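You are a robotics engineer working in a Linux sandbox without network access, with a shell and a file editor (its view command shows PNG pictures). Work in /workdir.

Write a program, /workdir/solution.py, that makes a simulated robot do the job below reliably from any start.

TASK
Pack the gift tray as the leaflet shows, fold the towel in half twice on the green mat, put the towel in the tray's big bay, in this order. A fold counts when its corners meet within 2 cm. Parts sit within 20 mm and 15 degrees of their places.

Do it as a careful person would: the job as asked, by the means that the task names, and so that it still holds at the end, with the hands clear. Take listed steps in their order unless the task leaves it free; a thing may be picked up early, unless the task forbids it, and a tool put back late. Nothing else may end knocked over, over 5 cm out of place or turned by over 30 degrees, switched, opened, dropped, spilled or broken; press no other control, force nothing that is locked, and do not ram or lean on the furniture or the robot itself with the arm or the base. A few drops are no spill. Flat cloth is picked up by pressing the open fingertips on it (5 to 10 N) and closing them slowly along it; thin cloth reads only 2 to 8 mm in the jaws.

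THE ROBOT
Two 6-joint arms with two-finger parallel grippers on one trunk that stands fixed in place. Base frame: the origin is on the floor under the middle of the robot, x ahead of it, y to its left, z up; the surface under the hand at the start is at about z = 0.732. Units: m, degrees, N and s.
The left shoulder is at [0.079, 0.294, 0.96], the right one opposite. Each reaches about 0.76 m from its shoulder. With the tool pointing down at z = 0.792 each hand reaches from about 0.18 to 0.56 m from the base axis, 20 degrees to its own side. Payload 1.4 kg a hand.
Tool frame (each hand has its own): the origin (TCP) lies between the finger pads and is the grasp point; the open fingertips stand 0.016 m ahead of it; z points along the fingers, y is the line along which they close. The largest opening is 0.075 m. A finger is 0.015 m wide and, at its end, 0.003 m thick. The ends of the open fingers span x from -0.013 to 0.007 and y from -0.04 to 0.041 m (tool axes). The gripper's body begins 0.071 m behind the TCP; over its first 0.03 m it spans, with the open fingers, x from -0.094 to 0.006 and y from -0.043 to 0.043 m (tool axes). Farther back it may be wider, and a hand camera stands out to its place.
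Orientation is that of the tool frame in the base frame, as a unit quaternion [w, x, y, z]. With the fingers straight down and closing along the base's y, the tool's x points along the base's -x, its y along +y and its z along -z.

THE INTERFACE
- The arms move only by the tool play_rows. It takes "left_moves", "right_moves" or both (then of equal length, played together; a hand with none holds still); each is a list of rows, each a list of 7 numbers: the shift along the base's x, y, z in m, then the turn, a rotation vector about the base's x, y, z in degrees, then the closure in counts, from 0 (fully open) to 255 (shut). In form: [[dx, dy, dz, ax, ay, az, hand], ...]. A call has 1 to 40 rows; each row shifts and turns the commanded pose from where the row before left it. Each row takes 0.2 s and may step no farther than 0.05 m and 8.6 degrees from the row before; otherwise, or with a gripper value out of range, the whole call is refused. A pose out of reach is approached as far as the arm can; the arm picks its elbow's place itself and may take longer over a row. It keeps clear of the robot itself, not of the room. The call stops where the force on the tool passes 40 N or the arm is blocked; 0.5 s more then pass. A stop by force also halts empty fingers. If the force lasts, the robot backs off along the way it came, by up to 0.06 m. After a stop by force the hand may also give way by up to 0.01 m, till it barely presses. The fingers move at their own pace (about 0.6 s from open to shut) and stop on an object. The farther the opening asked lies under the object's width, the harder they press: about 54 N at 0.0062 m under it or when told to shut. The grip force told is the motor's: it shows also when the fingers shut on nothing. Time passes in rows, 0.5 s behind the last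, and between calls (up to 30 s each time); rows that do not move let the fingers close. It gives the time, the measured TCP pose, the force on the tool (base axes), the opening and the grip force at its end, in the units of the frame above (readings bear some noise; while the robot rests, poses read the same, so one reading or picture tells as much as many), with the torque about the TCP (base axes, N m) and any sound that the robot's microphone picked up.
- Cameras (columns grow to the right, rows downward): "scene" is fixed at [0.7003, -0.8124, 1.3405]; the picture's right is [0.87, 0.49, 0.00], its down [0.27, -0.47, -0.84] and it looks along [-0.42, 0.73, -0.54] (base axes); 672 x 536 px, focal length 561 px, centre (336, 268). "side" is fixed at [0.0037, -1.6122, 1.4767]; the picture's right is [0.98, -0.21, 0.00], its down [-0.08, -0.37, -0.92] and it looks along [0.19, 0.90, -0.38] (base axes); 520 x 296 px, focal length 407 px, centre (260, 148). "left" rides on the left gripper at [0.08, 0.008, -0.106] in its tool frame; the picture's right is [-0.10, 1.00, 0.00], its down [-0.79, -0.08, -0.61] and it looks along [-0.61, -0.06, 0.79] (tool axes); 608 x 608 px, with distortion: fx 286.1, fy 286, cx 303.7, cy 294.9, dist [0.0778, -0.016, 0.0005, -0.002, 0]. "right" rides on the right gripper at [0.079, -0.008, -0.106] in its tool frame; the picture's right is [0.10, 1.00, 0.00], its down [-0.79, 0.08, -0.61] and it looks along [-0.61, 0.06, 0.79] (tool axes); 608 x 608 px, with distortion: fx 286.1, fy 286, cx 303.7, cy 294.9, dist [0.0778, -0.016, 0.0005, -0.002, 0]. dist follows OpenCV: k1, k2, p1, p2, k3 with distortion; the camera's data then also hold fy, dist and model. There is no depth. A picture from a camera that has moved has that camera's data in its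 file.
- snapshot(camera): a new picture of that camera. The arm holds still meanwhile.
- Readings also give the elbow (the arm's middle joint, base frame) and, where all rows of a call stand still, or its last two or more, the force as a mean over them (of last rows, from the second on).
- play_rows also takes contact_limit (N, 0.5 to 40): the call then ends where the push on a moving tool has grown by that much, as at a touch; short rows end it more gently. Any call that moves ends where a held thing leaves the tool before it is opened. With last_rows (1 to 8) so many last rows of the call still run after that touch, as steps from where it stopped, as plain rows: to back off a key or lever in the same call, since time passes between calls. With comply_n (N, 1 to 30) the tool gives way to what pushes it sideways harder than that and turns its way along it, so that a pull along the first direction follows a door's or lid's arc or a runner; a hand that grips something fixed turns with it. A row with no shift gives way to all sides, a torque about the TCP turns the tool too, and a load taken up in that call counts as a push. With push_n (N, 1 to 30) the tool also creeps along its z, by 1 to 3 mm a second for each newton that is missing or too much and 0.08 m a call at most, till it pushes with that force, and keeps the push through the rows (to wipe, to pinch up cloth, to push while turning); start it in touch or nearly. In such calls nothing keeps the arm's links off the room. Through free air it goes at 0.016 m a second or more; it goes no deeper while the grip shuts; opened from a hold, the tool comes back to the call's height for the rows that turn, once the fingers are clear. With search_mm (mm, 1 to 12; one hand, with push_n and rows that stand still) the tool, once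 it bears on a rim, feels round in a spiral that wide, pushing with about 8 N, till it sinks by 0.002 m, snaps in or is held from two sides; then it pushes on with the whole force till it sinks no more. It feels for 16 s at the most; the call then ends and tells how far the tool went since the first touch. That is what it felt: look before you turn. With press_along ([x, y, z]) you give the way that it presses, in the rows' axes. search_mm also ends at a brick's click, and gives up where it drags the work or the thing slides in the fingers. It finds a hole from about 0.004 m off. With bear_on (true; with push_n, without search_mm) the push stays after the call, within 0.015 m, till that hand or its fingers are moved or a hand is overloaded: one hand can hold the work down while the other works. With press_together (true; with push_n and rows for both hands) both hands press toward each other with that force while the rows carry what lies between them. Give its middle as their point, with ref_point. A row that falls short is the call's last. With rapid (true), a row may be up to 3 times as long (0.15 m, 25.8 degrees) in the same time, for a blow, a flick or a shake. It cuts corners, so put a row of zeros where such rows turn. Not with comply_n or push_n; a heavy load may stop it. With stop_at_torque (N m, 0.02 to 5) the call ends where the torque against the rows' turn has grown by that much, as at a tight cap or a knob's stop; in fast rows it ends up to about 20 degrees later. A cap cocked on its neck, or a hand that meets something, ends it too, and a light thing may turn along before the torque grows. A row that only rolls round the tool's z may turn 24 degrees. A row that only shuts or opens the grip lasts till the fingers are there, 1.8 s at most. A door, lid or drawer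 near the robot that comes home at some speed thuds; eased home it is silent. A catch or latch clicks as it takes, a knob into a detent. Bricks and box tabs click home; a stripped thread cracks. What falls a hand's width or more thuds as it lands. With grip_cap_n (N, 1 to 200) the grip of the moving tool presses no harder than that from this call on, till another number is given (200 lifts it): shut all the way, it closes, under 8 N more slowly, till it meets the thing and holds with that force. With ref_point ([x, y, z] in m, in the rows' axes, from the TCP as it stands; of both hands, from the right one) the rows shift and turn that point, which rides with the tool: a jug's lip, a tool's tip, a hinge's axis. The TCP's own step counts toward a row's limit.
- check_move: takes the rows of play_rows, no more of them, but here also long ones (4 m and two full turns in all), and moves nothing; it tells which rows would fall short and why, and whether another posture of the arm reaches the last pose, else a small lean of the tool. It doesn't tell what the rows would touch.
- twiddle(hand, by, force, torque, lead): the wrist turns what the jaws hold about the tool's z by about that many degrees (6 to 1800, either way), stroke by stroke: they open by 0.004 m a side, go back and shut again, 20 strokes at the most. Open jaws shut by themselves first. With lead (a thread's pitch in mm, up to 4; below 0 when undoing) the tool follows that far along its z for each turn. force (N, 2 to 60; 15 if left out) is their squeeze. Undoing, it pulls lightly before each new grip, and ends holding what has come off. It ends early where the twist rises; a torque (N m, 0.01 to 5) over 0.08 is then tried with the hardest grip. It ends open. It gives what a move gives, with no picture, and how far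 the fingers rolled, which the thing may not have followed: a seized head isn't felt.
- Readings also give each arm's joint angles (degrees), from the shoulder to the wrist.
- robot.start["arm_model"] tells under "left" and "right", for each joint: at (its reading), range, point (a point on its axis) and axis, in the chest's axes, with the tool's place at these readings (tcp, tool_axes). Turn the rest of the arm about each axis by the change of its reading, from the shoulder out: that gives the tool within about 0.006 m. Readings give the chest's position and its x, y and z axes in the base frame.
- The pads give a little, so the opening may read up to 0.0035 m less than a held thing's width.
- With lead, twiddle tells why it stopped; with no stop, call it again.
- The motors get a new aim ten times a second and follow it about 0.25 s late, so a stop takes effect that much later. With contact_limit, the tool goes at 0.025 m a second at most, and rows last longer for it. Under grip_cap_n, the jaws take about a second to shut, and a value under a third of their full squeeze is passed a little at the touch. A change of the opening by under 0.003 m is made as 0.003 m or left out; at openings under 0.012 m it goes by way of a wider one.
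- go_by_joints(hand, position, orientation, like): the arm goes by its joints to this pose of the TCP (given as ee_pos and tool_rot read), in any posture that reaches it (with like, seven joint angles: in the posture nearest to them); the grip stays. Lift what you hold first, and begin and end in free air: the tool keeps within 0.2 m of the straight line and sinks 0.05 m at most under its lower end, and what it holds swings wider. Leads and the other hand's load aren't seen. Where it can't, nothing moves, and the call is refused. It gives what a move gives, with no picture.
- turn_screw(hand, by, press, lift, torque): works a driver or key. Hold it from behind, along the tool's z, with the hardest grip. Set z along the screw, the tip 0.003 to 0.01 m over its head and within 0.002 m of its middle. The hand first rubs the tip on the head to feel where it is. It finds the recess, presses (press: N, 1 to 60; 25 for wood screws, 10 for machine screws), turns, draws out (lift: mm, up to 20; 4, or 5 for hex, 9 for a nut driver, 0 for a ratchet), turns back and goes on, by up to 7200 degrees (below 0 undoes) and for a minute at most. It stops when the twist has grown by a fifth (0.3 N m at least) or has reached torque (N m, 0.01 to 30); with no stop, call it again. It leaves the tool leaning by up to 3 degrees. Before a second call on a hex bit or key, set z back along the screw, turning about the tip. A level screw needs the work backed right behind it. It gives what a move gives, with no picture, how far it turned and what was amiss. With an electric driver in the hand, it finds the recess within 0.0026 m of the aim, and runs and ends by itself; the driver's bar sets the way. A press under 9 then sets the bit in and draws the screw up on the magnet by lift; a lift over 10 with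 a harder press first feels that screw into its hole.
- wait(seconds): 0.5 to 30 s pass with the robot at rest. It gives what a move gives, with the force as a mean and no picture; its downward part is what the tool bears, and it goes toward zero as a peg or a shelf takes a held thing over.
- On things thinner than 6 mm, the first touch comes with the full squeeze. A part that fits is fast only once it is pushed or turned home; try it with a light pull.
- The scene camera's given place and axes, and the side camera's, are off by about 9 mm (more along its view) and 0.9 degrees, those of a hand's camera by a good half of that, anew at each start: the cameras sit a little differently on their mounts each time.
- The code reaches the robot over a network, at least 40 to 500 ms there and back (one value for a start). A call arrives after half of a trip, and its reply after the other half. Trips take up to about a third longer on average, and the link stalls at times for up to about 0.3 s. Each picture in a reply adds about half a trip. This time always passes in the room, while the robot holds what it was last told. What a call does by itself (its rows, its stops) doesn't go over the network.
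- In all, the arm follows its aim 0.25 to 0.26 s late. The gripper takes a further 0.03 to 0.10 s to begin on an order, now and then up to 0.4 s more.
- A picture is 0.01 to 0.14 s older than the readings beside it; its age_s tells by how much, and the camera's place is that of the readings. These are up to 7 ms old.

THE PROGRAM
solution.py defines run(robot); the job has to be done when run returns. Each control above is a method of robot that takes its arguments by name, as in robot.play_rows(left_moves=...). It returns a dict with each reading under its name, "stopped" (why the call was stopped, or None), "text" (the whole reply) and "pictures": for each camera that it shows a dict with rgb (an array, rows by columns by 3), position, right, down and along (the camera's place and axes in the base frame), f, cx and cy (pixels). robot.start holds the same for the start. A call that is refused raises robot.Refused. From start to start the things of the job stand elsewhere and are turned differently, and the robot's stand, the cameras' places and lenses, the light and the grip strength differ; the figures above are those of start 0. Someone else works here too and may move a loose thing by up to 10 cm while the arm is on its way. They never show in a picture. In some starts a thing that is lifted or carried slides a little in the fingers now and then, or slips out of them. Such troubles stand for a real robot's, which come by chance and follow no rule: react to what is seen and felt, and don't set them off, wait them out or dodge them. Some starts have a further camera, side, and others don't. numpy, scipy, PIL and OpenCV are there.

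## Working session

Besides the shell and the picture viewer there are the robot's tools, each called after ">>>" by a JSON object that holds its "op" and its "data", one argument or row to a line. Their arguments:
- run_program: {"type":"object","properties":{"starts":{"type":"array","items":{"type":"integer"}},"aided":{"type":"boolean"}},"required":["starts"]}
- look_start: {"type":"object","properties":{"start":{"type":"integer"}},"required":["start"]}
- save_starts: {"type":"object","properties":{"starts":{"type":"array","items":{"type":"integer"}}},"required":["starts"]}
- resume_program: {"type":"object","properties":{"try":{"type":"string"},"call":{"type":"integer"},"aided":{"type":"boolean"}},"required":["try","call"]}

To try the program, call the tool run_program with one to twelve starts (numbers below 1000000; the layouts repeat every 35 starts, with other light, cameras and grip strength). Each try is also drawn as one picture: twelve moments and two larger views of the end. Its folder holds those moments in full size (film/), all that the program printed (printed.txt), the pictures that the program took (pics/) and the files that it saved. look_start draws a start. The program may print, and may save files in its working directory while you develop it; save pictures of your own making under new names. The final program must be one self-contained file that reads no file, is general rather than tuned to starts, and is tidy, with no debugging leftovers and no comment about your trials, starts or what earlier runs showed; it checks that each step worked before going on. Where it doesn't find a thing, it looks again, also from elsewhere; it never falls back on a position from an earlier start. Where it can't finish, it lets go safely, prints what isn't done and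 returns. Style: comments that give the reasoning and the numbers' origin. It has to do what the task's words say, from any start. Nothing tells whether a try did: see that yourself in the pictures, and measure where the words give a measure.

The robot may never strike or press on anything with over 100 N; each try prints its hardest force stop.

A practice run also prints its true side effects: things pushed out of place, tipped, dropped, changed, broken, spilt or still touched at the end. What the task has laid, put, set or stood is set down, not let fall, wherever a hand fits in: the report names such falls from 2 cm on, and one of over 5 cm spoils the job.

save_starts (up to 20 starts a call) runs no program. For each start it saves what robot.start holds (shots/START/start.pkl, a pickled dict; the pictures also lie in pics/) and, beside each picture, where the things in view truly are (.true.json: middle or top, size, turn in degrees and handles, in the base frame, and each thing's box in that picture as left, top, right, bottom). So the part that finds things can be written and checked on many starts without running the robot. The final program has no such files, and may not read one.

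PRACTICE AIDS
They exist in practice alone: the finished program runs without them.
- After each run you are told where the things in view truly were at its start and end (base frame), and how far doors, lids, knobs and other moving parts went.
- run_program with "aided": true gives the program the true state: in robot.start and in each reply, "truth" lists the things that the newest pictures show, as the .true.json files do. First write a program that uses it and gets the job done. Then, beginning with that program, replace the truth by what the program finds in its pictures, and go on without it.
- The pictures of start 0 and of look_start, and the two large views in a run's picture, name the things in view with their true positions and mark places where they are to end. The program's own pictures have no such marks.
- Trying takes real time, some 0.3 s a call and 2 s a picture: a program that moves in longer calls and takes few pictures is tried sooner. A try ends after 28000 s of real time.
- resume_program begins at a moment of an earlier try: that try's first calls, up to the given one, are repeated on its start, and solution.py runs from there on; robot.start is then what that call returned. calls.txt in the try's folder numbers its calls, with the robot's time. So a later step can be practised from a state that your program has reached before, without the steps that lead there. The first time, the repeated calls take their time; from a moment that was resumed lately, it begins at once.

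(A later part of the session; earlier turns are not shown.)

>>> {"op": "run_program", "data": {
  "starts": [33,34,11,36,4,5,6,7],
  "aided": true
}}

```text
start 33: the program ran to its end; ended at 859 s after 496 calls; force stops 0; side effects: none; picture: runs/043_start33/film.png
truly, at the start (base frame, m): blue left-foot slide middle [0.29, 0.541, 0.761], turned 73.0 degrees; blue right-foot slide middle [0.291, 0.409, 0.761], turned -99.0 degrees; soap bar middle [0.463, 0.465, 0.743], turned -29.0 degrees; nail brush middle [0.443, 0.558, 0.743], turned 134.0 degrees; bubble bath middle [0.607, 0.301, 0.766], turned 58.0 degrees; towel middle [0.345, 0.136, 0.735], its own corners [[0.22, -0.067, 0.735], [0.482, -0.051, 0.736], [0.464, 0.331, 0.735], [0.202, 0.315, 0.735]], 100% lying open; green mat top [0.345, 0.135, 0.732], turned -90.0 degrees; tray's big bay top [0.345, -0.2, 0.735], turned -90.0 degrees; gift tray middle [0.345, -0.29, 0.748], turned -90.0 degrees
truly, at the end (base frame, m): blue left-foot slide middle [0.312, -0.338, 0.766], turned -87.0 degrees; blue right-foot slide middle [0.31, -0.423, 0.766], turned -89.0 degrees; soap bar middle [0.452, -0.326, 0.748], turned -92.0 degrees; nail brush middle [0.447, -0.398, 0.748], turned 90.0 degrees; bubble bath middle [0.444, -0.449, 0.771], turned -51.0 degrees; towel middle [0.35, -0.212, 0.748], its own corners [[0.441, -0.267, 0.738], [0.452, -0.262, 0.742], [0.448, -0.264, 0.749], [0.441, -0.271, 0.756]], 26% lying open; green mat top [0.345, 0.135, 0.732], turned -90.0 degrees; tray's big bay top [0.345, -0.199, 0.735], turned -90.0 degrees; gift tray middle [0.345, -0.289, 0.748], turned -90.0 degrees; small grey right-foot slide middle [0.405, -0.567, 0.761],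 turned 93.0 degrees; yellow tie head middle [0.289, -0.701, 0.737], turned -101.0 degrees; small yellow left-foot slide middle [0.402, -0.756, 0.762], turned 90.0 degrees

start 34: the program ran to its end; ended at 949 s after 450 calls; force stops 0; side effects: none; picture: runs/043_start34/film.png
truly, at the start (base frame, m): blue left-foot slide middle [0.303, 0.414, 0.761], turned 122.0 degrees; blue right-foot slide middle [0.256, 0.241, 0.761], turned -93.0 degrees; soap bar middle [0.559, 0.107, 0.743], turned -62.0 degrees; nail brush middle [0.562, 0.425, 0.743], turned -52.0 degrees; bubble bath middle [0.486, 0.342, 0.766], turned -27.0 degrees; towel middle [0.345, -0.014, 0.735], its own corners [[0.22, -0.217, 0.735], [0.482, -0.201, 0.736], [0.464, 0.181, 0.735], [0.202, 0.165, 0.735]], 100% lying open; green mat top [0.345, -0.015, 0.732], turned -90.0 degrees; tray's big bay top [0.345, -0.35, 0.735], turned -90.0 degrees
truly, at the end (base frame, m): blue left-foot slide middle [0.313, -0.488, 0.766], turned -90.0 degrees; blue right-foot slide middle [0.315, -0.572, 0.766], turned -89.0 degrees; soap bar middle [0.448, -0.482, 0.748], turned -90.0 degrees; nail brush middle [0.447, -0.546, 0.748], turned 90.0 degrees; bubble bath middle [0.447, -0.596, 0.771], turned -154.0 degrees; towel middle [0.347, -0.36, 0.748], its own corners [[0.441, -0.414, 0.738], [0.45, -0.409, 0.743], [0.449, -0.411, 0.749], [0.441, -0.412, 0.757]], 26% lying open; green mat top [0.345, -0.015, 0.732], turned -90.0 degrees; tray's big bay top [0.345, -0.349, 0.735], turned -90.0 degrees; gift tray middle [0.345, -0.439, 0.748], turned -90.0 degrees; small grey right-foot slide middle [0.405, -0.717, 0.761], turned 93.0 degrees; leaflet middle [0.638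, -0.316, 0.863], turned -87.0 degrees

start 11: the program ran to its end; ended at 871 s after 382 calls; force stops 0; side effects: none; picture: runs/043_start11/film.png
truly, at the start (base frame, m): blue left-foot slide middle [0.257, 0.421, 0.761], turned 81.0 degrees; blue right-foot slide middle [0.264, 0.292, 0.761], turned -89.0 degrees; soap bar middle [0.614, 0.186, 0.743], turned -132.0 degrees; nail brush middle [0.473, 0.488, 0.743], turned 85.0 degrees; bubble bath middle [0.472, 0.283, 0.766], turned 113.0 degrees; towel middle [0.345, 0.036, 0.735], its own corners [[0.22, -0.167, 0.735], [0.482, -0.151, 0.736], [0.464, 0.231, 0.735], [0.202, 0.215, 0.735]], 100% lying open; green mat top [0.345, 0.035, 0.732], turned -90.0 degrees; tray's big bay top [0.345, -0.3, 0.735], turned -90.0 degrees; leaflet middle [0.634, -0.143, 0.863], turned -97.0 degrees; gift tray middle [0.345, -0.39, 0.748], turned -90.0 degrees
truly, at the end (base frame, m): blue left-foot slide middle [0.315, -0.442, 0.766], turned -91.0 degrees; blue right-foot slide middle [0.315, -0.525, 0.766], turned -92.0 degrees; soap bar middle [0.448, -0.43, 0.748], turned 87.0 degrees; nail brush middle [0.446, -0.501, 0.748], turned -91.0 degrees; bubble bath middle [0.447, -0.551, 0.771], turned -12.0 degrees; towel middle [0.351, -0.307, 0.748], its own corners [[0.442, -0.364, 0.738], [0.451, -0.359, 0.743], [0.447, -0.365, 0.749], [0.441, -0.368, 0.755]], 26% lying open; green mat top [0.345, 0.035, 0.732], turned -90.0 degrees; tray's big bay top [0.345, -0.3, 0.735], turned -90.0 degrees; gift tray middle [0.345, -0.39, 0.748], turned -90.0 degrees; small grey right-foot slide middle [0.405, -0.667, 0.761], turned 93.0 degrees

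start 36: the program ran to its end; ended at 819 s after 393 calls; force stops 0; side effects: none; picture: runs/043_start36/film.png
truly, at the start (base frame, m): blue left-foot slide middle [0.313, 0.315, 0.761], turned -104.0 degrees; blue right-foot slide middle [0.316, 0.193, 0.761], turned -96.0 degrees; soap bar middle [0.708, 0.071, 0.743], turned -62.0 degrees; nail brush middle [0.464, 0.221, 0.743], turned 149.0 degrees; bubble bath middle [0.557, 0.224, 0.766], turned -27.0 degrees; towel middle [0.395, -0.064, 0.735], its own corners [[0.27, -0.267, 0.735], [0.532, -0.251, 0.736], [0.514, 0.131, 0.735], [0.252, 0.115, 0.735]], 100% lying open; green mat top [0.395, -0.065, 0.732], turned -90.0 degrees; tray's big bay top [0.395, -0.4, 0.735], turned -90.0 degrees; gift tray middle [0.395, -0.49, 0.748], turned -90.0 degrees
truly, at the end (base frame, m): blue left-foot slide middle [0.362, -0.54, 0.766], turned -90.0 degrees; blue right-foot slide middle [0.365, -0.624, 0.766], turned -89.0 degrees; soap bar middle [0.496, -0.526, 0.748], turned -93.0 degrees; nail brush middle [0.495, -0.598, 0.748], turned 90.0 degrees; bubble bath middle [0.496, -0.646, 0.771], turned -152.0 degrees; towel middle [0.398, -0.413, 0.748], its own corners [[0.495, -0.466, 0.738], [0.503, -0.465, 0.743], [0.499, -0.455, 0.749], [0.493, -0.459, 0.755]], 26% lying open; green mat top [0.395, -0.065, 0.732], turned -90.0 degrees; tray's big bay top [0.395, -0.4, 0.735], turned -90.0 degrees; gift tray middle [0.395, -0.49, 0.748], turned -90.0 degrees; small grey right-foot slide middle [0.455, -0.767, 0.761], turned 93.0 degrees

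start 4: the program ran to its end; ended at 737 s after 359 calls; force stops 0; side effects: none; picture: runs/043_start4/film.png
truly, at the start (base frame, m): blue left-foot slide middle [0.392, 0.329, 0.761], turned 77.0 degrees; blue right-foot slide middle [0.318, 0.208, 0.761], turned -89.0 degrees; soap bar middle [0.667, 0.294, 0.743], turned -77.0 degrees; nail brush middle [0.513, 0.198, 0.743], turned 87.0 degrees; bubble bath middle [0.663, 0.132, 0.766], turned -45.0 degrees; towel middle [0.395, -0.064, 0.735], its own corners [[0.27, -0.267, 0.735], [0.532, -0.251, 0.736], [0.514, 0.131, 0.735], [0.252, 0.115, 0.735]], 100% lying open; green mat top [0.395, -0.065, 0.732], turned -90.0 degrees; tray's big bay top [0.395, -0.4, 0.735], turned -90.0 degrees; gift tray middle [0.395, -0.49, 0.748], turned -90.0 degrees
truly, at the end (base frame, m): blue left-foot slide middle [0.363, -0.541, 0.766], turned -90.0 degrees; blue right-foot slide middle [0.365, -0.622, 0.766], turned -90.0 degrees; soap bar middle [0.496, -0.533, 0.748], turned -90.0 degrees; nail brush middle [0.496, -0.595, 0.748], turned -90.0 degrees; bubble bath middle [0.497, -0.645, 0.771], turned -169.0 degrees; towel middle [0.413, -0.062, 0.735], its own corners [[0.298, -0.265, 0.735], [0.549, -0.244, 0.74], [0.524, 0.132, 0.737], [0.276, 0.117, 0.735]], 99% lying open; green mat top [0.395, -0.065, 0.732], turned -90.0 degrees; tray's big bay top [0.394, -0.399, 0.735], turned -90.0 degrees; gift tray middle [0.394, -0.489, 0.748], turned -90.0 degrees; small grey right-foot slide middle [0.455, -0.767, 0.761], turned 93.0 degrees
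Stopped because the towel does not lie on the mat as it should. Not done: the first fold, the second fold, putting the towel in the big bay.

start 5: the program ran to its end; ended at 750 s after 389 calls; force stops 0; side effects: none; picture: runs/043_start5/film.png
truly, at the start (base frame, m): blue left-foot slide middle [0.434, 0.485, 0.761], turned 65.0 degrees; blue right-foot slide middle [0.355, 0.348, 0.761], turned -92.0 degrees; soap bar middle [0.64, 0.414, 0.743], turned 170.0 degrees; nail brush middle [0.671, 0.498, 0.743], turned 59.0 degrees; bubble bath middle [0.566, 0.337, 0.766], turned -60.0 degrees; towel middle [0.445, 0.086, 0.735], its own corners [[0.32, -0.117, 0.735], [0.582, -0.101, 0.736], [0.564, 0.281, 0.735], [0.302, 0.265, 0.735]], 100% lying open; green mat top [0.445, 0.085, 0.732], turned -90.0 degrees; tray's big bay top [0.445, -0.25, 0.735], turned -90.0 degrees; gift tray middle [0.445, -0.34, 0.748], turned -90.0 degrees
truly, at the end (base frame, m): blue left-foot slide middle [0.414, -0.392, 0.766], turned -91.0 degrees; blue right-foot slide middle [0.419, -0.474, 0.766], turned -90.0 degrees; soap bar middle [0.549, -0.377, 0.748], turned 87.0 degrees; nail brush middle [0.547, -0.449, 0.748], turned -92.0 degrees; bubble bath middle [0.544, -0.497, 0.771], turned -166.0 degrees; towel middle [0.447, -0.255, 0.748], its own corners [[0.544, -0.306, 0.738], [0.551, -0.304, 0.743], [0.548, -0.302, 0.749], [0.541, -0.306, 0.758]], 26% lying open; green mat top [0.445, 0.085, 0.732], turned -90.0 degrees; tray's big bay top [0.445, -0.25, 0.735], turned -90.0 degrees; gift tray middle [0.445, -0.34, 0.748], turned -90.0 degrees; small grey right-foot slide middle [0.505, -0.617, 0.761], turned 93.0 degrees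; yellow tie head middle [0.389, -0.751, 0.737], turned -101.0 degrees

start 6: the program ran to its end; ended at 773 s after 418 calls; force stops 0; side effects: none; picture: runs/043_start6/film.png
truly, at the start (base frame, m): blue left-foot slide middle [0.432, 0.399, 0.761], turned 94.0 degrees; blue right-foot slide middle [0.309, 0.284, 0.761], turned -97.0 degrees; soap bar middle [0.583, 0.154, 0.744], turned 169.0 degrees; nail brush middle [0.677, 0.275, 0.743], turned 91.0 degrees; bubble bath middle [0.585, 0.3, 0.766], turned 97.0 degrees; towel middle [0.395, -0.014, 0.735], its own corners [[0.27, -0.217, 0.735], [0.532, -0.201, 0.736], [0.514, 0.181, 0.735], [0.252, 0.165, 0.735]], 100% lying open; green mat top [0.395, -0.015, 0.732], turned -90.0 degrees; tray's big bay top [0.395, -0.35, 0.735], turned -90.0 degrees; gift tray middle [0.395, -0.44, 0.748], turned -90.0 degrees; leaflet middle [0.696, -0.231, 0.863], turned -96.0 degrees
truly, at the end (base frame, m): blue left-foot slide middle [0.364, -0.488, 0.766], turned -90.0 degrees; blue right-foot slide middle [0.367, -0.574, 0.766], turned -92.0 degrees; soap bar middle [0.497, -0.477, 0.748], turned 88.0 degrees; nail brush middle [0.497, -0.548, 0.748], turned 90.0 degrees; bubble bath middle [0.498, -0.6, 0.771], turned -2.0 degrees; towel middle [0.402, -0.354, 0.748], its own corners [[0.488, -0.417, 0.738], [0.499, -0.411, 0.742], [0.493, -0.414, 0.749], [0.493, -0.418, 0.755]], 25% lying open; green mat top [0.395, -0.015, 0.732], turned -90.0 degrees; tray's big bay top [0.395, -0.349, 0.735], turned -90.0 degrees; gift tray middle [0.395, -0.439, 0.748], turned -90.0 degrees; small grey right-foot slide middle [0.455, -0.717, 0.761], turned 93.0 degrees

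start 7: the program ran to its end; ended at 755 s after 399 calls; force stops 0; side effects: none; picture: runs/043_start7/film.png
truly, at the start (base frame, m): blue left-foot slide middle [0.39, 0.355, 0.761], turned 88.0 degrees; blue right-foot slide middle [0.369, 0.239, 0.761], turned -93.0 degrees; soap bar middle [0.673, 0.227, 0.743], turned 135.0 degrees; nail brush middle [0.395, 0.442, 0.743], turned 90.0 degrees; bubble bath middle [0.683, 0.145, 0.766], turned 74.0 degrees; towel middle [0.445, -0.014, 0.735], its own corners [[0.32, -0.217, 0.735], [0.582, -0.201, 0.736], [0.564, 0.181, 0.735], [0.302, 0.165, 0.735]], 100% lying open; green mat top [0.445, -0.015, 0.732], turned -90.0 degrees; tray's big bay top [0.445, -0.35, 0.735], turned -90.0 degrees
truly, at the end (base frame, m): blue left-foot slide middle [0.416, -0.492, 0.766], turned -91.0 degrees; blue right-foot slide middle [0.417, -0.575, 0.766], turned -90.0 degrees; soap bar middle [0.548, -0.477, 0.748], turned 87.0 degrees; nail brush middle [0.544, -0.549, 0.748], turned -89.0 degrees; bubble bath middle [0.548, -0.598, 0.771], turned -16.0 degrees; towel middle [0.446, -0.356, 0.748], its own corners [[0.538, -0.409, 0.738], [0.548, -0.406, 0.743], [0.543, -0.404, 0.749], [0.541, -0.409, 0.756]], 26% lying open; green mat top [0.445, -0.015, 0.732], turned -90.0 degrees; tray's big bay top [0.445, -0.349, 0.735], turned -90.0 degrees; gift tray middle [0.445, -0.439, 0.748], turned -90.0 degrees; small grey right-foot slide middle [0.505, -0.717, 0.761], turned 93.0 degrees
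```

```bash
cd /workdir; for s in 33 34 11 36 4 5 6 7; do echo "== $s"; grep -E "^(F1|F2|FS|!|DRAWN|PARTS|RSS|FAILED|LOSE|SLID)" runs/043_start$s/out.txt | cut -c1-170; done; cd dev; python3 rc.py 123 043 | cut -c1-200
```

```text
== 33
LOSE soap [0.468 0.465 0.743]
FAILED approach left slide
LOSE soap [0.469 0.465 0.743]
FAILED approach left slide
SLID left slide (313,93,761|98 t1) err [-2 11 -5] yaw -2 truetilt 1 q0.91 s0.97 w 0.0328
SLID left slide (349,133,775|60 t4) err [ 4  5 -9] yaw -3 truetilt 1 q0.95 s0.98 w 0.0328
SLID left slide (347,127,760|60 t1) err [ 3  2 -5] yaw -1 truetilt 2 q0.93 s0.97 w 0.0328
SLID left slide (347,137,753|59 t0) err [  3   6 -14] yaw -2 truetilt 2 q0.90 s0.98 w 0.0329
LOSE left slide [0.344 0.126 0.767]
SLID left slide (346,123,759|60 t4) err [ 0  3 -6] yaw -1 truetilt 2 q0.84 s0.97 w 0.0328
SLID right slide (358,140,764|20 t5) err [  1   1 -12] yaw 0 truetilt 1 q1.00 s0.84 w 0.0324
SLID right slide (353,134,755|21 t2) err [  6   2 -13] yaw -0 truetilt 1 q0.98 s0.75 w 0.0299
SLID right slide (320,-421,820|-0 t2) err [ 6 -1 -9] yaw -1 truetilt 2 q0.94 s0.75 w 0.0299
SLID soap (449,-329,787|90 t7) err [ 1  1 -1] yaw -1 truetilt 1 q0.55 s0.95 w 0.0592
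DRAWN 1 [([129.1, -152.3], [146.9, -148.5]), ([116.2, 163.1], [135.8, 162.4])]
F1 [-4. -8.] [  5. -14.]
DRAWN 2 [([-71.4, 167.5], [-79.3, 179.3])]
F2 [[-5, -6], [-8, -3], [-9, -2]] 9
FS [[11, 5], [7, 3], [0, -4]] 14
RSS 676
PARTS left slide [-3.  4.] 3 right slide [-5.  5.] 1 soap [5. 4.] -92 brush [-0. -1.] 90 bottle [-3.  1.] -51
== 34
SLID left slide (343,-14,767|80 t1) err [-1  3 -1] yaw 1 truetilt 1 q0.85 s0.97 w 0.0314
SLID right slide (354,-12,772|19 t4) err [-3  1 -5] yaw 1 truetilt 1 q0.87 s0.85 w 0.0332
SLID right slide (349,-14,770|19 t1) err [ -4   1 -10] yaw -0 truetilt 3 q0.81 s0.86 w 0.0332
SLID right slide (351,-18,763|24 t4) err [ 1  2 -4] yaw 1 truetilt 1 q0.82 s0.96 w 0.0316
SLID brush (563,428,755|129 t1) err [ 3  4 -4] yaw 1 truetilt 1 q0.72 s0.99 w 0.0588
SLID bottle (479,340,738|9 t2) err [-8 -2  7] yaw 0 truetilt 4 q0.78 s0.97 w 0.0182
SLID bottle (355,-15,768|-40 t1) err [-1  3  4] yaw 0 truetilt 3 q0.84 s0.90 w 0.0184
!PINCH FAILED 1 [0.0442, 0.044] None corners [[138.1, -185.5], [121.4, 196.1]]
!PINCH FAILED 1 [0.0436, 0.0438] None corners [[135.0, -182.1], [125.0, 192.8]]
DRAWN 1 [([136.7, -153.6], [144.9, -155.5]), ([130.5, 159.8], [136.9, 162.1])]
F1 [-1. -3.] [ -4. -14.]
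DRAWN 2 [([-58.3, 171.4], [-75.8, 283.3])]
F2 [[-1, -3], [-1, -3], [1, 0]] 4
FS [[9, 5], [8, 3], [0, 2]] 10
RSS 714
PARTS left slide [-2.  4.] 0 right slide [0. 6.] 1 soap [ 1. -1.] -90 brush [0. 2.] 90 bottle [0. 5.] -154
== 11
SLID left slide (339,27,848|80 t12) err [ -3 -10  -2] yaw 1 truetilt 17 q1.13 s0.73 w 0.0319
LOSE right slide [0.257 0.293 0.76 ]
FAILED approach right slide
DRAWN 1 [([129.3, -151.7], [147.9, -153.4]), ([116.0, 163.6], [133.6, 167.4])]
F1 [-0. -8.] [  2. -12.]
DRAWN 2 [([-68.8, 164.9], [-83.4, 227.6])]
F2 [[0, -6], [-6, -1], [-4, -1]] 8
FS [[9, 5], [5, -1], [-1, -4]] 13
RSS 732
PARTS left slide [-0.  0.] -1 right slide [-0.  3.] -2 soap [1. 1.] 87 brush [-1. -3.] -91 bottle [-0.  0.] -12
== 36
LOSE left slide [0.312 0.312 0.76 ]
FAILED approach left slide
SLID left slide (401,-66,815|0 t3) err [1 1 1] yaw 1 truetilt 1 q0.83 s0.93 w 0.0317
SLID right slide (401,-16,768|-1 t3) err [  2   1 -11] yaw 1 truetilt 1 q1.18 s0.87 w 0.033
SLID right slide (391,-19,759|-2 t1) err [ 5  1 -9] yaw 0 truetilt 1 q0.98 s0.97 w 0.0317
SLID right slide (356,-623,818|-1 t1) err [ 2 -1 -4] yaw -0 truetilt 0 q0.83 s0.95 w 0.0317
SLID soap (401,-72,781|120 t2) err [-3  6  0] yaw 2 truetilt 0 q0.57 s0.94 w 0.0414
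F1 [-3. -7.] [  0. -12.]
DRAWN 2 [([-94.4, 167.1], [-132.8, 337.7])]
F2 [[-3, -5], [6, -4], [6, -1]] 10
FS [[8, 1], [4, 11], [-2, 7]] 12
RSS 651
PARTS left slide [-3.  2.] 0 right slide [0. 4.] 1 soap [-1.  5.] -93 brush [-2.  0.] 90 bottle [-1.  5.] -152
== 4
SLID left slide (337,-21,763|80 t1) err [ 0  3 -6] yaw 1 truetilt 1 q0.99 s0.96 w 0.032
SLID bottle (408,-69,776|-20 t1) err [-1 -2 -1] yaw -0 truetilt 1 q0.73 s0.97 w 0.0302
FAILED lower bottle
!PINCH FAILED 1 [0.0436, 0.0436] None corners [[137.5, -185.2], [120.5, 196.5]]
!PINCH FAILED 1 [0.0436, 0.0436] None corners [[142.3, -183.5], [125.3, 195.0]]
RSS 595
PARTS left slide [-3.  1.] 0 right slide [-1.  6.] 0 soap [-2. -2.] -90 brush [-2.  3.] -90 bottle [-1.  6.] -169
== 5
SLID right slide (417,-478,816|-0 t3) err [ 0 -1 -2] yaw -0 truetilt 2 q0.89 s0.94 w 0.0321
F1 [-1. -5.] [ 2. -8.]
DRAWN 2 [([-89.9, 165.9], [-109.3, 237.7])]
F2 [[-1, -2], [0, -3], [-2, 3]] 6
FS [[7, 2], [4, 4], [-3, 0]] 10
RSS 536
PARTS left slide [-1.  0.] -1 right slide [4. 4.] 0 soap [2. 4.] 87 brush [-0. -1.] -92 bottle [-3.  4.] -166
== 6
SLID left slide (372,-15,765|81 t1) err [ 0  2 -4] yaw -0 truetilt 1 q0.93 s0.95 w 0.0316
SLID brush (504,-553,791|90 t2) err [-1 -1  2] yaw 1 truetilt 0 q0.92 s0.94 w 0.0589
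SLID bottle (403,-17,763|-40 t2) err [ 0  0 -1] yaw 0 truetilt 2 q0.80 s0.99 w 0.03
!PINCH FAILED 1 [0.0445, 0.0441] None corners [[136.8, -185.4], [121.1, 196.8]]
F1 [-3. -7.] [  0. -18.]
DRAWN 2 [([-74.6, 170.2], [-97.8, 291.7])]
F2 [[-3, -6], [-5, 3], [-4, -5]] 9
FS [[11, 6], [5, 3], [5, -1]] 13
RSS 536
PARTS left slide [-1.  4.] 0 right slide [2. 4.] -2 soap [0. 3.] 88 brush [-0. -1.] 90 bottle [1. 0.] -2
== 7
SLID right slide (450,-11,772|0 t6) err [ 7  0 -6] yaw 0 truetilt 1 q0.80 s0.96 w 0.0319
SLID right slide (428,-17,759|-2 t3) err [ 5  2 -8] yaw 2 truetilt 1 q0.69 s0.98 w 0.0322
SLID right slide (407,-568,814|0 t3) err [ 4  0 -6] yaw 1 truetilt 2 q0.81 s0.94 w 0.0322
LOSE soap [0.57  0.171 0.785]
F1 [-1. -9.] [  4. -13.]
DRAWN 2 [([-93.5, 165.7], [-125.8, 317.1])]
F2 [[-1, -7], [3, -5], [-3, -7]] 8
FS [[10, 3], [5, 5], [3, 0]] 10
RSS 655
PARTS left slide [ 0. -0.] -1 right slide [1. 3.] 0 soap [0. 4.] 87 brush [-4. -1.] -89 bottle [0. 3.] -16
043_5 r o 32 tries 1 stop 1 tilt 36 bite 18 pz 4 Fz 4 cx 0 w 2.3 G 50 inj 13 seen -2 slide 15 slide2 -1 slide3 1 land 1 z 11 flap 1 res -1 resy -5 cz 12
043_36 r o 32 tries 1 stop 0 tilt 8 bite 19 pz 1 Fz 4 cx 2 w 2.6 G 54 inj 8 seen -2 slide 7 slide2 -3 slide3 2 land 2 z 11 flap 3 res -3 resy -7 cz 10
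043_33 r o 32 tries 1 stop 0 tilt 16 bite 22 pz 2 Fz 6 cx 0 w 2.3 G 58 inj 32 seen 18 slide 6 slide2 20 slide3 -0 land -1 z 11 flap 3 res -4 resy -8 cz 13
043_7 r o 32 tries 1 stop 0 tilt 32 bite 22 pz 3 Fz 6 cx 1 w 3.4 G 8 inj 14 seen -2 slide 10 slide2 -3 slide3 1 land 3 z 11 flap 3 res -1 resy -9 cz 10
043_11 r o 32 tries 1 stop 0 tilt 8 bite 21 pz 0 Fz 5 cx 1 w 2.5 G 50 inj 29 seen 19 slide 5 slide2 19 slide3 1 land 4 z 11 flap 3 res 0 resy -8 cz 12
043_6 r o 32 tries 2 stop 0 tilt 8 bite 24 pz 1 Fz 5 cx -0 w 2.3 G 57 inj 17 seen -2 slide 4 slide2 -2 slide3 1 land 6 z 10 flap 8 res -3 resy -7 cz 8
043_34 r o 32 tries 3 stop 0 tilt -12 bite 21 pz 1 Fz 4 cx -2 w 2.6 G 56 inj 32 seen 8 slide 9 slide2 7 slide3 0 land 15 z 12 flap 16 res -1 resy -3 cz 10
  N 7 o 31.8±0.2(-0.3) tries 1.4±0.7(1.0) stop 0.1±0.3(-0.4) tilt 13.8±15.1(-0.8) bite 20.8±1.8(0.4) pz 1.8±1.2(-0.3) Fz 4.8±0.8(-0.4) cx 0.3±1.3(-0.8) w 2.6±0.4(-0.0) G 47.5±16.4(0.3) inj 20.8±9.1(0.
043_11 l o 32 tries 1 stop 0 tilt 8 bite 18 pz -1 Fz 7 cx -0 w 3.4 G 6 inj 29 seen 20 slide 8 slide2 21 slide3 7 land 10 z 10 flap 1 res 2 resy -12 cz 9
043_33 l o 32 tries 1 stop 0 tilt 8 bite 19 pz 1 Fz 6 cx 2 w 2.3 G 58 inj 29 seen 22 slide 8 slide2 24 slide3 -0 land 9 z 11 flap 4 res 5 resy -14 cz 9
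043_6 l o 32 tries 2 stop 0 tilt 8 bite 20 pz 1 Fz 3 cx -2 w 2.3 G 50 inj 11 seen -2 slide 7 slide2 -0 slide3 0 land 8 z 11 flap 8 res 0 resy -18 cz 9
043_7 l o 32 tries 1 stop 0 tilt 24 bite 19 pz 3 Fz 4 cx -1 w 2.2 G 52 inj 8 seen -1 slide 6 slide2 -0 slide3 0 land 12 z 13 flap 8 res 4 resy -13 cz 12
043_36 l o 32 tries 1 stop 0 tilt 12 bite 21 pz 1 Fz 4 cx 1 w 2.2 G 53 inj 9 seen -1 slide 7 slide2 0 slide3 0 land 10 z 12 flap 10 res 0 resy -12 cz 13
043_5 l o 32 tries 1 stop 1 tilt 24 bite 20 pz 1 Fz 5 cx 1 w 2.3 G 50 inj 10 seen -1 slide 10 slide2 -1 slide3 -0 land 13 z 12 flap 11 res 2 resy -8 cz 12
043_34 l o 32 tries 3 stop 0 tilt 8 bite 19 pz 1 Fz 5 cx -3 w 3.6 G 56 inj 36 seen 11 slide 9 slide2 12 slide3 1 land 26 z 12 flap 29 res -4 resy -14 cz 13
  N 7 o 31.9±0.1(-0.2) tries 1.4±0.7(0.8) stop 0.1±0.3(0.1) tilt 13.2±7.0(-0.0) bite 19.5±0.7(0.3) pz 1.1±1.1(0.1) Fz 4.9±1.1(-0.2) cx -0.3±1.7(-0.6) w 2.6±0.6(0.4) G 46.6±16.9(0.5) inj 18.7±11.1(0.3)
043_11 {} tries 1 tilt -4 ltilt -0 lbank 16 bite 36 cy -14 w 6.5 slide 4 slide2 75 slide3 0 land 22 z 15 flap3 23 flap2 23 f1y -12 y1 -6 y2 -1 y3 -1 dx2 -2 dx3 2 x1 0 x2 -6 x3 -4 z3 24 S 8
043_33 {} tries 1 tilt -0 ltilt 4 lbank 15 bite 38 cy -14 w 6.7 slide 3 slide2 25 slide3 0 land 21 z 14 flap3 23 flap2 24 f1y -14 y1 -6 y2 -3 y3 -2 dx2 -5 dx3 -1 x1 -5 x2 -8 x3 -9 z3 25 S 9
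043_34 {} tries 1 tilt 4 ltilt 0 lbank 15 bite 39 cy -15 w 6.2 slide 1 slide2 127 slide3 -0 land 23 z 13 flap3 23 flap2 26 f1y -14 y1 -3 y2 -3 y3 0 dx2 1 dx3 -1 x1 -1 x2 -1 x3 1 z3 26 S 4
043_36 {} tries 1 tilt 8 ltilt 0 lbank 16 bite 36 cy -16 w 6.4 slide 6 slide2 185 slide3 0 land 25 z 13 flap3 26 flap2 29 f1y -12 y1 -5 y2 -4 y3 -1 dx2 3 dx3 3 x1 -3 x2 6 x3 6 z3 24 S 10
043_5 {} tries 1 tilt 8 ltilt 8 lbank 15 bite 35 cy -14 w 6.3 slide 3 slide2 77 slide3 -1 land 28 z 15 flap3 26 flap2 32 f1y -8 y1 -2 y2 -3 y3 3 dx2 4 dx3 4 x1 -1 x2 0 x3 -2 z3 27 S 6
043_6 {} tries 1 tilt 8 ltilt 8 lbank 15 bite 40 cy -15 w 6.6 slide 5 slide2 132 slide3 0 land 22 z 14 flap3 27 flap2 19 f1y -18 y1 -6 y2 3 y3 -5 dx2 -2 dx3 -1 x1 -3 x2 -5 x3 -4 z3 24 S 9
043_7 {} tries 1 tilt 8 ltilt 8 lbank 16 bite 35 cy -14 w 6.7 slide 3 slide2 164 slide3 0 land 21 z 15 flap3 28 flap2 26 f1y -13 y1 -7 y2 -5 y3 -7 dx2 5 dx3 3 x1 -1 x2 3 x3 -3 z3 23 S 8
  N 7 tilt 4.6±4.5(0.8) ltilt 4.2±3.8(0.7) lbank 15.4±0.2(0.5) bite 37.0±1.7(-0.4) cy -14.7±0.6(-0.2) w 6.5±0.2(0.3) slide 3.6±1.5(0.3) slide2 112.1±51.9(0.6) slide3 -0.1±0.3(-0.3) land 23.3±2.5(0.2) 
043_11 o 26 tries 1 stop 0 bite 55 cy 4 w 11.5 flap 62 du1 3 du2 4 du3 -2 dv1 5 dv2 5 dv3 0 u1 9 u2 5 u3 -1 v1 5 v2 -1 v3 -4 z3 23 S0 8 S 13
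043_33 o 75 tries 1 stop 0 bite 63 cy 16 w 11.0 flap 64 du1 5 du2 4 du3 -2 dv1 10 dv2 11 dv3 5 u1 11 u2 7 u3 0 v1 5 v2 3 v3 -4 z3 24 S0 9 S 14
043_34 o 75 tries 1 stop 0 bite 64 cy 17 w 10.8 flap 62 du1 6 du2 5 du3 0 dv1 6 dv2 4 dv3 1 u1 9 u2 8 u3 0 v1 5 v2 3 v3 2 z3 25 S0 4 S 10
043_36 o 75 tries 1 stop 1 bite 64 cy 16 w 11.0 flap 66 du1 3 du2 -0 du3 -3 dv1 4 dv2 5 dv3 1 u1 8 u2 4 u3 -2 v1 1 v2 11 v3 7 z3 23 S0 10 S 12
043_5 o 75 tries 1 stop 0 bite 67 cy 15 w 11.2 flap 64 du1 5 du2 1 du3 -0 dv1 3 dv2 4 dv3 2 u1 7 u2 4 u3 -3 v1 2 v2 4 v3 0 z3 26 S0 6 S 10
043_6 o 75 tries 1 stop 1 bite 61 cy 20 w 10.5 flap 59 du1 5 du2 8 du3 0 dv1 9 dv2 8 dv3 3 u1 11 u2 5 u3 5 v1 6 v2 3 v3 -1 z3 23 S0 9 S 13
043_7 o 75 tries 1 stop 0 bite 62 cy 17 w 10.9 flap 59 du1 3 du2 0 du3 -4 dv1 4 dv2 2 dv3 3 u1 10 u2 5 u3 3 v1 3 v2 5 v3 0 z3 24 S0 8 S 10
  N 7 o 67.9±17.1(0.5) stop 0.3±0.5(-0.2) bite 62.1±3.6(0.5) cy 14.9±4.6(0.5) w 11.0±0.3(-0.5) flap 62.3±2.3(-0.1) du1 4.3±1.2(1.0) du2 3.1±2.7(0.6) du3 -1.6±1.5(0.8) dv1 5.9±2.5(0.5) dv2 5.6±2.8(0.3)
```

```bash
cd /workdir; grep -n -A70 "^MEASURED" runs/043_start4/out.txt | cut -c1-260 | head -130
```

```text
380:MEASURED 1 [-0. -0.] 2.0 [[-126.0, -201.1], [-143.8, 180.0], [138.3, -185.4], [121.3, 196.2]]
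381-TOWEL m1 [[-125, -202, 3], [137, -186, 4], [119, 196, 3], [-143, 178, 3]] c1-c0 [262, 16] c2-c3 [262, 18] c2-c0 [244, 398] c3-c0 [-18, 380]
382-pinch_pose right [154.2, -151.9, 3.1] z [-0.11  0.14 -0.98] y [-0.99 -0.03  0.1 ] 0
383-pinch_pose left [139.7, 165.8, 4.2] z [-0.05 -0.54 -0.84] y [ 0.99  0.05 -0.09] 5
384-pinch_pose right [129.2, -152.7, 3.1] z [-0.11  0.14 -0.98] y [-0.99 -0.03  0.1 ] 0
385-pinch_pose left [114.7, 163.2, 3.9] z [-0.09 -0.41 -0.91] y [ 1.   -0.02 -0.09] 0
386-#299 t582.1 (905+5.0) 23  l [0.2924, 0.3079, 0.9682] [ -2  -3 110  69  90  -3] F [2.6, 0.2, 1.1] w 0.0749 0.1  
387-#300 t586.8 (910+4.3) 20  r [0.5242, -0.2165, 0.8093] [ 13  56  60  66  82 -83] F [-4.6, -1.2, 0.0] w 0.0749 0.0  
388-#301 snap right idx 77 (1.6)
389-#302 t592.0 (915+4.2) 20  l [0.5131, 0.1094, 0.8098] [ 20  67  39  76  68 -68] F [3.7, -0.5, 1.4] w 0.0749 0.0  
390-#303 snap left idx 78 (1.6)
391-#304 t594.0 (921+1.4) 2  l [0.5112, 0.1095, 0.8041] [ 20  68  39  76  68 -69] F [-1.7, 0.2, 0.1] w 0.032 0.1 r [0.5255, -0.2155, 0.8074] [ 13  56  60  66  82 -83] F [2.0, 0.3, 0.3] w 0.032 0.0  
392-#305 t597.0 (923+2.5) 11  l [0.5153, 0.1089, 0.7621] [ 20  71  43  69  68 -69] F [-0.7, 0.7, 0.7] w 0.032 0.0 r [0.5274, -0.2131, 0.7636] [ 13  60  63  59  82 -84] F [-1.0, -0.7, 0.0] w 0.032 0.0  
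393-#306 t599.3 (925+3.0) 8  l [0.5105, 0.1115, 0.7552] [ 20  70  45  68  68 -70] F [-1.1, -0.3, 0.8] w 0.032 0.1 r [0.5265, -0.2134, 0.7585] [ 13  62  61  60  82 -83] F [-4.0, -0.9, -0.1] w 0.032 0.1  
394-#307 t601.8 (928+6.3) 8  l [0.5112, 0.1105, 0.7501] [ 20  71  46  66  68 -70] F [-0.3, 1.6, -0.3] w 0.032 0.5 r [0.5294, -0.2131, 0.7546] [ 13  62  61  59  82 -84] F [0.6, 0.7, 0.2] w 0.032 0.0  
395-#308 t603.5 (935+5.8) 5 {'push_n': 7, 'press_along': [0, 0, -1]} l [0.5113, 0.1103, 0.7479] [ 20  71  46  66  68 -69] F [-2.1, 0.9, 4.1] w 0.032 0.0 r [0.5303, -0.2129, 0.7502] [ 13  62  61  58  82 -84] F [-1.9, -0.2, 4.1] w 0.032 0.0  
396-#309 t611.7 (940+29.8) 8  l [0.5081, 0.1086, 0.7491] [ 20  71  45  67  67 -69] F [-2.9, 1.1, 4.1] w 0.0036 50.2 r [0.5324, -0.2122, 0.7525] [ 13  62  62  57  82 -84] F [2.2, 0.6, 5.9] w 0.0065 6.1  
397-#310 t614.3 (970+10.3) 9  l [0.509, 0.1099, 0.7525] [ 20  71  44  68  67 -69] F [0.6, 0.0, -0.9] w 0.0036 50.3 r [0.5283, -0.213, 0.7588] [ 13  62  61  60  82 -83] F [-3.0, -0.6, 1.6] w 0.0029 49.5  
398-#311 t616.8 (981+14.6) 9  l [0.5102, 0.1088, 0.7707] [ 20  71  41  72  67 -69] F [-0.6, -0.5, -0.6] w 0.0036 50.1 r [0.527, -0.214, 0.7679] [ 13  60  61  61  82 -84] F [0.7, 1.5, -1.1] w 0.0029 50.7  
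399-#312 t619.4 (995+14.0) 9  l [0.5144, 0.1105, 0.7603] [ 20  69  46  67  68 -69] F [0.5, -0.3, 0.6] w 0.0036 50.3 r [0.5298, -0.2136, 0.7581] [ 13  61  62  59  82 -84] F [2.5, 0.4, 0.6] w 0.0029 50.4  
400-#313 t621.8 (1009+10.3) 8  l [0.5129, 0.1117, 0.7503] [ 20  71  45  66  68 -69] F [-2.3, 0.4, 0.9] w 0.0036 50.5 r [0.5296, -0.2137, 0.7573] [ 13  61  63  57  82 -84] F [3.5, 1.8, 2.0] w 0.0029 49.7  
401-#314 snap right idx 79 (2.5)
402-#315 snap left idx 80 (3.4)
403-#316 t624.9 (1026+8.9) 4  l [0.5146, 0.1115, 0.7486] [ 20  71  45  66  68 -70] F [-0.4, 0.4, -0.1] w 0.0436 0.0 r [0.5257, -0.2151, 0.7547] [ 13  61  63  58  82 -84] F [-0.4, 0.4, 1.4] w 0.0436 0.1  
404-#317 t627.3 (1034+7.4) 8  r [0.5235, -0.2169, 0.8186] [ 13  56  57  70  82 -84] F [0.1, -0.8, -1.0] w 0.0436 0.0  
405-#318 t630.7 (1042+5.6) 13  l [0.5109, 0.1136, 0.8115] [ 20  68  37  79  68 -70] F [3.0, -0.9, -1.2] w 0.0436 0.0  
406-!PINCH FAILED 1 [0.0436, 0.0436] None corners [[137.5, -185.2], [120.5, 196.5]]
407-#319 t635.8 (1048+4.5) 20  r [0.2838, -0.4209, 0.9745] [-28   1 104  70  90  -3] F [2.1, -0.2, 0.7] w 0.0749 0.2  
408-#320 t639.0 (1052+3.1) 12  l [0.3601, 0.0442, 0.8866] [ 54  36  84  68 107 -86] F [-3.1, 5.6, -2.8] w 0.0745 0.1  
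409-#321 snap left idx 81 (1.7)
410-#322 t645.1 (1057+4.7) 23  l [0.2947, 0.3034, 0.9776] [  1  -3 108  70  92   0] F [3.1, -1.3, 0.5] w 0.0745 0.1  
411-#323 t647.7 (1062+2.9) 9  r [0.4232, -0.2186, 0.8872] [ 2 34 85 67 78 56] F [-2.5, 0.3, 0.0] w 0.0749 0.1  
412-#324 snap right idx 82 (1.7)
413-#325 t649.8 (1067+1.6) 3  l [0.2883, 0.3089, 0.9714] [ -2  -4 110  70  90  -2] F [2.3, -0.2, 1.2] w 0.0745 0.0  
414-#326 t652.3 (1069+2.1) 8  r [0.5303, -0.3048, 0.8874] [-11  46  64  68  76  84] F [9.2, -2.8, 0.7] w 0.0749 0.0  
415-#327 snap right idx 83 (1.6)
416-#328 t656.4 (1073+3.3) 13  r [0.2806, -0.4205, 0.9691] [-28   1 105  69  90  -3] F [1.9, -1.3, 1.8] w 0.0749 0.1  
417-#329 t661.8 (1076+4.5) 23  l [0.4991, 0.1049, 0.8867] [  34   49   60   74  106 -106] F [-3.1, 3.2, -0.3] w 0.0745 0.1  
418-#330 snap left idx 84 (1.5)
419:MEASURED 1 [ 9. -5.] -0.0 [[-119.7, -196.6], [-121.1, 174.9], [142.8, -183.6], [125.9, 194.9]]
420-TOWEL m1 [[-118, -199, 3], [143, -183, 5], [123, 195, 4], [-123, 184, 3]] c1-c0 [261, 16] c2-c3 [246, 11] c2-c0 [241, 394] c3-c0 [-5, 383]
421-pinch_pose right [159.6, -150.6, 3.1] z [-0.1   0.14 -0.98] y [-0.99  0.    0.1 ] 0
422-pinch_pose left [144.3, 165.3, 4.2] z [-0.02 -0.54 -0.84] y [ 0.99  0.1  -0.09] 10
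423-pinch_pose right [134.6, -150.6, 3.1] z [-0.1   0.14 -0.98] y [-0.99  0.    0.1 ] 0
424-pinch_pose left [119.1, 162.2, 4.1] z [-0.11 -0.47 -0.88] y [ 0.99 -0.06 -0.09] 0
425-#331 t667.6 (1083+4.7) 23  l [0.2925, 0.31, 0.9674] [ -2  -3 110  68  90  -3] F [1.5, -0.6, 0.8] w 0.0745 0.0  
426-#332 t672.3 (1087+4.1) 20  r [0.5324, -0.2131, 0.8073] [ 13  59  56  67  82 -82] F [-7.5, -1.7, -0.3] w 0.0749 0.1  
427-#333 snap right idx 85 (1.5)
428-#334 t677.7 (1093+4.2) 21  l [0.5188, 0.1087, 0.8048] [ 19  70  34  78  64 -72] F [5.6, -1.2, 1.2] w 0.0745 0.0  
429-#335 snap left idx 86 (1.5)
430-#336 t679.8 (1099+1.5) 2  l [0.5186, 0.108, 0.8041] [ 19  71  33  79  64 -72] F [5.1, -0.4, 1.5] w 0.0317 0.1 r [0.5338, -0.2117, 0.8075] [ 13  59  55  68  82 -82] F [0.4, -0.6, 0.7] w 0.0317 0.0  
431-#337 t682.7 (1100+4.4) 11  l [0.512, 0.1104, 0.7576] [ 19  70  45  68  64 -73] F [-11.0, 2.9, -0.1] w 0.0317 0.1 r [0.5341, -0.2121, 0.7613] [ 13  63  58  60  82 -82] F [0.3, -0.3, 0.9] w 0.0317 0.0  
432-#338 t685.1 (1105+2.5) 8  l [0.5233, 0.107, 0.7596] [ 18  73  39  70  64 -73] F [3.5, -1.0, -0.3] w 0.0317 0.2 r [0.5324, -0.212, 0.7597] [ 13  63  59  60  82 -82] F [1.6, -0.4, 0.8] w 0.0317 0.0  
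433-#339 t687.6 (1107+6.1) 8  l [0.5156, 0.1084, 0.7498] [ 19  72  43  68  64 -73] F [-2.5, 1.1, -0.3] w 0.0317 0.0 r [0.532, -0.212, 0.7539] [ 13  63  59  60  82 -82] F [-3.7, -1.1, 1.2] w 0.0317 0.0  
434-#340 t689.3 (1113+6.3) 5 {'push_n': 7, 'press_along': [0, 0, -1]} l [0.5153, 0.1088, 0.7473] [ 19  72  43  67  64 -73] F [-4.5, 1.2, 4.8] w 0.0317 0.0 r [0.5332, -0.2116, 0.7501] [ 13  64  59  59  82 -82] F [-3.4, -1.8, 4.8] w 0.0317 0.0  
435-#341 t696.8 (1120+28.5) 8  l [0.5131, 0.1074, 0.7478] [ 18  72  44  67  62 -73] F [1.7, 0.1, 4.0] w 0.0054 5.2 r [0.5317, -0.2125, 0.7506] [ 13  64  59  60  82 -81] F [-0.1, 0.1, 6.0] w 0.0065 8.6  
436-#342 t699.3 (1148+9.6) 9  l [0.5124, 0.1093, 0.7525] [ 18  72  43  69  63 -73] F [0.9, -0.5, -0.7] w 0.0036 49.6 r [0.5303, -0.2127, 0.7558] [ 13  63  58  61  82 -82] F [2.8, 1.0, 0.4] w 0.0029 50.3  
437-#343 t701.9 (1158+8.7) 9  l [0.5137, 0.1095, 0.7725] [ 18  71  41  72  63 -73] F [2.1, -0.5, -1.0] w 0.0036 50.5 r [0.529, -0.2131, 0.7674] [ 13  62  58  63  82 -82] F [0.8, -0.8, -1.2] w 0.0029 50.0  
438-#344 t704.4 (1166+8.6) 9  l [0.5183, 0.1091, 0.7573] [ 18  72  42  69  64 -73] F [-1.4, 0.6, 0.1] w 0.0036 50.1 r [0.5355, -0.2113, 0.762] [ 13  63  58  60  82 -82] F [0.7, 0.7, 0.8] w 0.0029 50.4  
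439-#345 t706.8 (1175+8.2) 8  l [0.5187, 0.1084, 0.7517] [ 18  72  42  68  64 -73] F [-2.9, 0.3, 0.8] w 0.0036 50.2 r [0.5368, -0.2111, 0.7582] [ 13  63  59  59  82 -82] F [-3.1, -0.2, 2.7] w 0.0029 50.4  
440-#346 snap right idx 87 (2.2)
441-#347 snap left idx 88 (2.8)
442-#348 t709.6 (1188+6.8) 4  l [0.5217, 0.1086, 0.7493] [ 18  73  42  67  64 -73] F [-0.6, -0.5, 1.1] w 0.0436 0.1 r [0.535, -0.2125, 0.7522] [ 13  63  59  59  82 -82] F [-4.1, -0.7, 0.6] w 0.0436 0.0  
443-#349 t712.0 (1195+6.8) 8  r [0.5306, -0.2146, 0.8145] [ 13  59  54  70  82 -82] F [-0.5, -0.2, -2.1] w 0.0436 0.1  
444-#350 t715.3 (1202+5.4) 13  l [0.518, 0.1109, 0.8073] [ 18  73  29  82  64 -73] F [11.5, -3.1, -1.4] w 0.0436 0.1  
445-!PINCH FAILED 1 [0.0436, 0.0436] None corners [[142.3, -183.5], [125.3, 195.0]]
446-#351 t720.5 (1208+4.8) 20  r [0.2859, -0.4206, 0.9762] [-28   2 103  70  90  -3] F [-2.2, 1.7, -0.9] w 0.0749 0.1  
447-#352 t723.6 (1213+3.4) 12  l [0.3755, 0.0354, 0.8934] [ 52  37  80  69 106 -88] F [-3.8, 5.7, -2.4] w 0.0745 0.2  
448-#353 snap left idx 89 (1.7)
449-#354 t729.7 (1218+4.8) 23  l [0.2945, 0.3074, 0.978] [ -1  -3 108  71  90  -2] F [1.2, -0.1, 1.0] w 0.0745 0.0  
450-#355 t732.3 (1223+2.4) 9  r [0.4267, -0.2209, 0.8856] [ 2 35 83 67 79 56] F [-2.8, -1.1, 0.4] w 0.0749 0.0  
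451-#356 snap right idx 90 (1.6)
452-#357 t734.3 (1227+1.4) 3  l [0.2879, 0.3107, 0.9695] [ -2  -4 110  69  90  -2] F [3.3, -0.4, 2.0] w 0.0745 0.1  
453-#358 t736.9 (1229+2.1) 9  r [0.2829, -0.4211, 0.9676] [-28   2 105  69  90  -3] F [0.9, -0.4, 0.6] w 0.0749 0.0  
454-RSS 595
455-#359 snap scene idx 91 (1.3)
456-PARTS left slide [-3.  1.] 0 right slide [-1.  6.] 0 soap [-2. -2.] -90 brush [-2.  3.] -90 bottle [-1.  6.] -169
```

```bash
cd /workdir/dev; cat t_p.py; cat rc.py; python3 t_p.py 043_start4 353 356 346 347
```

```text
from rc import *
d=pickle.load(open('/workdir/runs/%s/log.pkl'%sys.argv[1],'rb')); byn={e['n']:e for e in d['log']}
sheet([cv2.resize(byn[int(n)]['pic']['rgb'],(600,600)) for n in sys.argv[2:]],3)
from ld import *
import glob,sys
def recs(runs):
    for f in sorted(sum((glob.glob(f'/workdir/runs/{r}*/rec.pkl') for r in runs),[])):
        d=pickle.load(open(f,'rb')); yield f.split('/')[-2].replace('start',''),d['V'],d['rec']
def tilt(t): return np.degrees(np.arcsin(-t[2,0]))
def cycle(R,L):
    """the records of the last pinch with L layers"""
    ks=[k for k,r in enumerate(R) if r['layers']==L and r['kind']=='pinched' and r['ok']]
    if not ks: return None
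    k=ks[-1]; o={'pinched':R[k],'tries':sum(r['layers']==L and r['kind']=='pinched' for r in R)}
    for r in R[:k]:
        if r['kind'] in('measured','pressed','shut') and r['layers']==L: o[r['kind']]=r
    for r in R[k+1:]:
        if r['kind'] in('landed','opened','left') and r['layers']==L: o.setdefault(r['kind'],r)
        if r['kind'] in('measured','stowed'): o['after']=r; break
    return o if 'after' in o else None
def fmt(r): return ' '.join(v if isinstance(v,str) else '%s %.1f'%(k,v) if k=='w' else '%s %.0f'%(k,v) for k,v in r.items())
def stats(rows,key):
    K=[k for k,v in rows[0].items() if not isinstance(v,str)]; A=np.array([[r[k] for k in K] for r in rows],float)
    with np.errstate(all='ignore'): print('  N',len(A),*['%s %.1f±%.1f(%.1f)'%(k,A[:,i].mean(),A[:,i].std(),np.corrcoef(A[:,i],A[:,K.index(key)])[0,1]) for i,k in enumerate(K) if A[:,i].std()>0])
def tip(r,h): return fingertips(r['tool'][h])*1e3
def f1(runs):
    rows=[]
    for n,V,R in recs(runs):
        c=cycle(R,1)
        if not c: continue
        ini,pin,lan,fin=(c[k]['truth']*1e3 for k in('measured','pinched','landed','after'))
        for b,t,h in zip((0,3),(1,2),('right','left')):
            P,S,A,B=(tip(c[k],h) for k in('pressed','shut','landed','left')); e=np.interp(P[1],ini[[1,2],1],ini[[1,2],0]); o=c['pressed']['w'][h]*1e3
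            rows.append(dict(run=n,h=h[0],o=o,tries=c['tries'],stop=bool(c['shut']['stopped']),tilt=tilt(c['pressed']['tool'][h]),bite=e-P[0]+o/2,pz=P[2],Fz=c['pressed']['F'][h][2],cx=S[0]-P[0],w=c['landed']['w'][h]*1e3,G=c['landed']['G'][h],
               inj=(262-1e3*(c['pinched']['ok'][h][1][0]-c['landed']['seen'][(-1,1 if h=='left' else -1)][0])) if isinstance(c['pinched']['ok'][h],tuple) else 0,seen=c['landed']['seen'][(-1,1 if h=='left' else -1)][0]*1e3-pin[b,0],slide=pin[b,0]-ini[b,0],slide2=lan[b,0]-pin[b,0],slide3=fin[b,0]-lan[b,0],land=A[0]-lan[b,0],z=A[2],flap=A[0]-fin[t,0],res=fin[t,0]-fin[b,0],resy=fin[t,1]-fin[b,1],cz=fin[t,2]))
    return rows
def f2(runs):
    rows=[]; h='left'
    for n,V,R in recs(runs):
        c=cycle(R,2)
        if not c: continue
        ini,pin,lan,fin=(c[k]['truth']*1e3 for k in('measured','pinched','landed','after')); P,S,A=(tip(c[k],h) for k in('pressed','shut','landed')); o=c['pressed']['w'][h]*1e3; tl=c['landed']['tool'][h]
        rows.append(dict(run=n,V=str(V),tries=c['tries'],tilt=tilt(c['pressed']['tool'][h]),ltilt=tilt(tl),lbank=np.degrees(np.arcsin(tl[2,1]*np.sign(tl[1,1]))),bite=ini[3,1]-P[1]+o/2,cy=S[1]-P[1],w=c['landed']['w'][h]*1e3,
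           slide=pin[0,1]-ini[0,1],slide2=lan[0,1]-pin[0,1],slide3=fin[0,1]-lan[0,1],land=A[1]-lan[0,1],z=A[2],flap3=A[1]-fin[3,1],flap2=A[1]-fin[2,1],f1y=ini[2,1]-ini[3,1],y1=fin[1,1]-fin[0,1],y2=fin[2,1]-fin[0,1],y3=fin[3,1]-fin[0,1],
           dx2=(fin[2,0]-A[0])-(ini[2,0]-P[0]),dx3=(fin[3,0]-A[0])-(ini[3,0]-P[0]),x1=fin[1,0]-fin[0,0],x2=fin[2,0]-fin[0,0],x3=fin[3,0]-fin[0,0],z3=fin[3,2],S=spread(fin)))
    return rows
def spread(L): return max(np.linalg.norm((a-b)[:2]) for a in L for b in L)
def f3(runs):
    rows=[]; h='right'
    for n,V,R in recs(runs):
        c=cycle(R,4)
        if not c: continue
        ini,fin=(c[k]['truth']*1e3 for k in('measured','after')); P,S,A=(tip(c[k],h) for k in('pressed','shut','landed')); o=c['pressed']['w'][h]*1e3
        a=(ini-ini[0])[:,:2]@[[0,1],[-1,0]]; d=(fin-fin[0])[:,:2]; e=d-a
        rows.append(dict(run=n,o=o,tries=c['tries'],stop=bool(c['shut']['stopped']),bite=P[1]-ini[0,1]+o/2,cy=S[1]-P[1],w=c['landed']['w'][h]*1e3,flap=fin[0,0]-A[0],du1=e[1,0],du2=e[2,0],du3=e[3,0],dv1=e[1,1],dv2=e[2,1],dv3=e[3,1],u1=d[1,0],u2=d[2,0],u3=d[3,0],v1=d[1,1],v2=d[2,1],v3=d[3,1],z3=fin[3,2],S0=spread(ini),S=spread(fin)))
    return rows
if __name__=='__main__':
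    runs=sys.argv[2:]
    if '1' in sys.argv[1]:
        rows=f1(runs)
        for h in 'rl':
            for r in sorted((r for r in rows if r['h']==h),key=lambda r:(round(r['o']/2),r['flap'])): print(fmt(r))
            stats([r for r in rows if r['h']==h],'flap')
    for k,f,key in(('2',f2,'flap3'),('3',f3,'du1')):
        if k in sys.argv[1]:
            rows=f(runs); [print(fmt(r)) for r in rows]; stats(rows,key)
```

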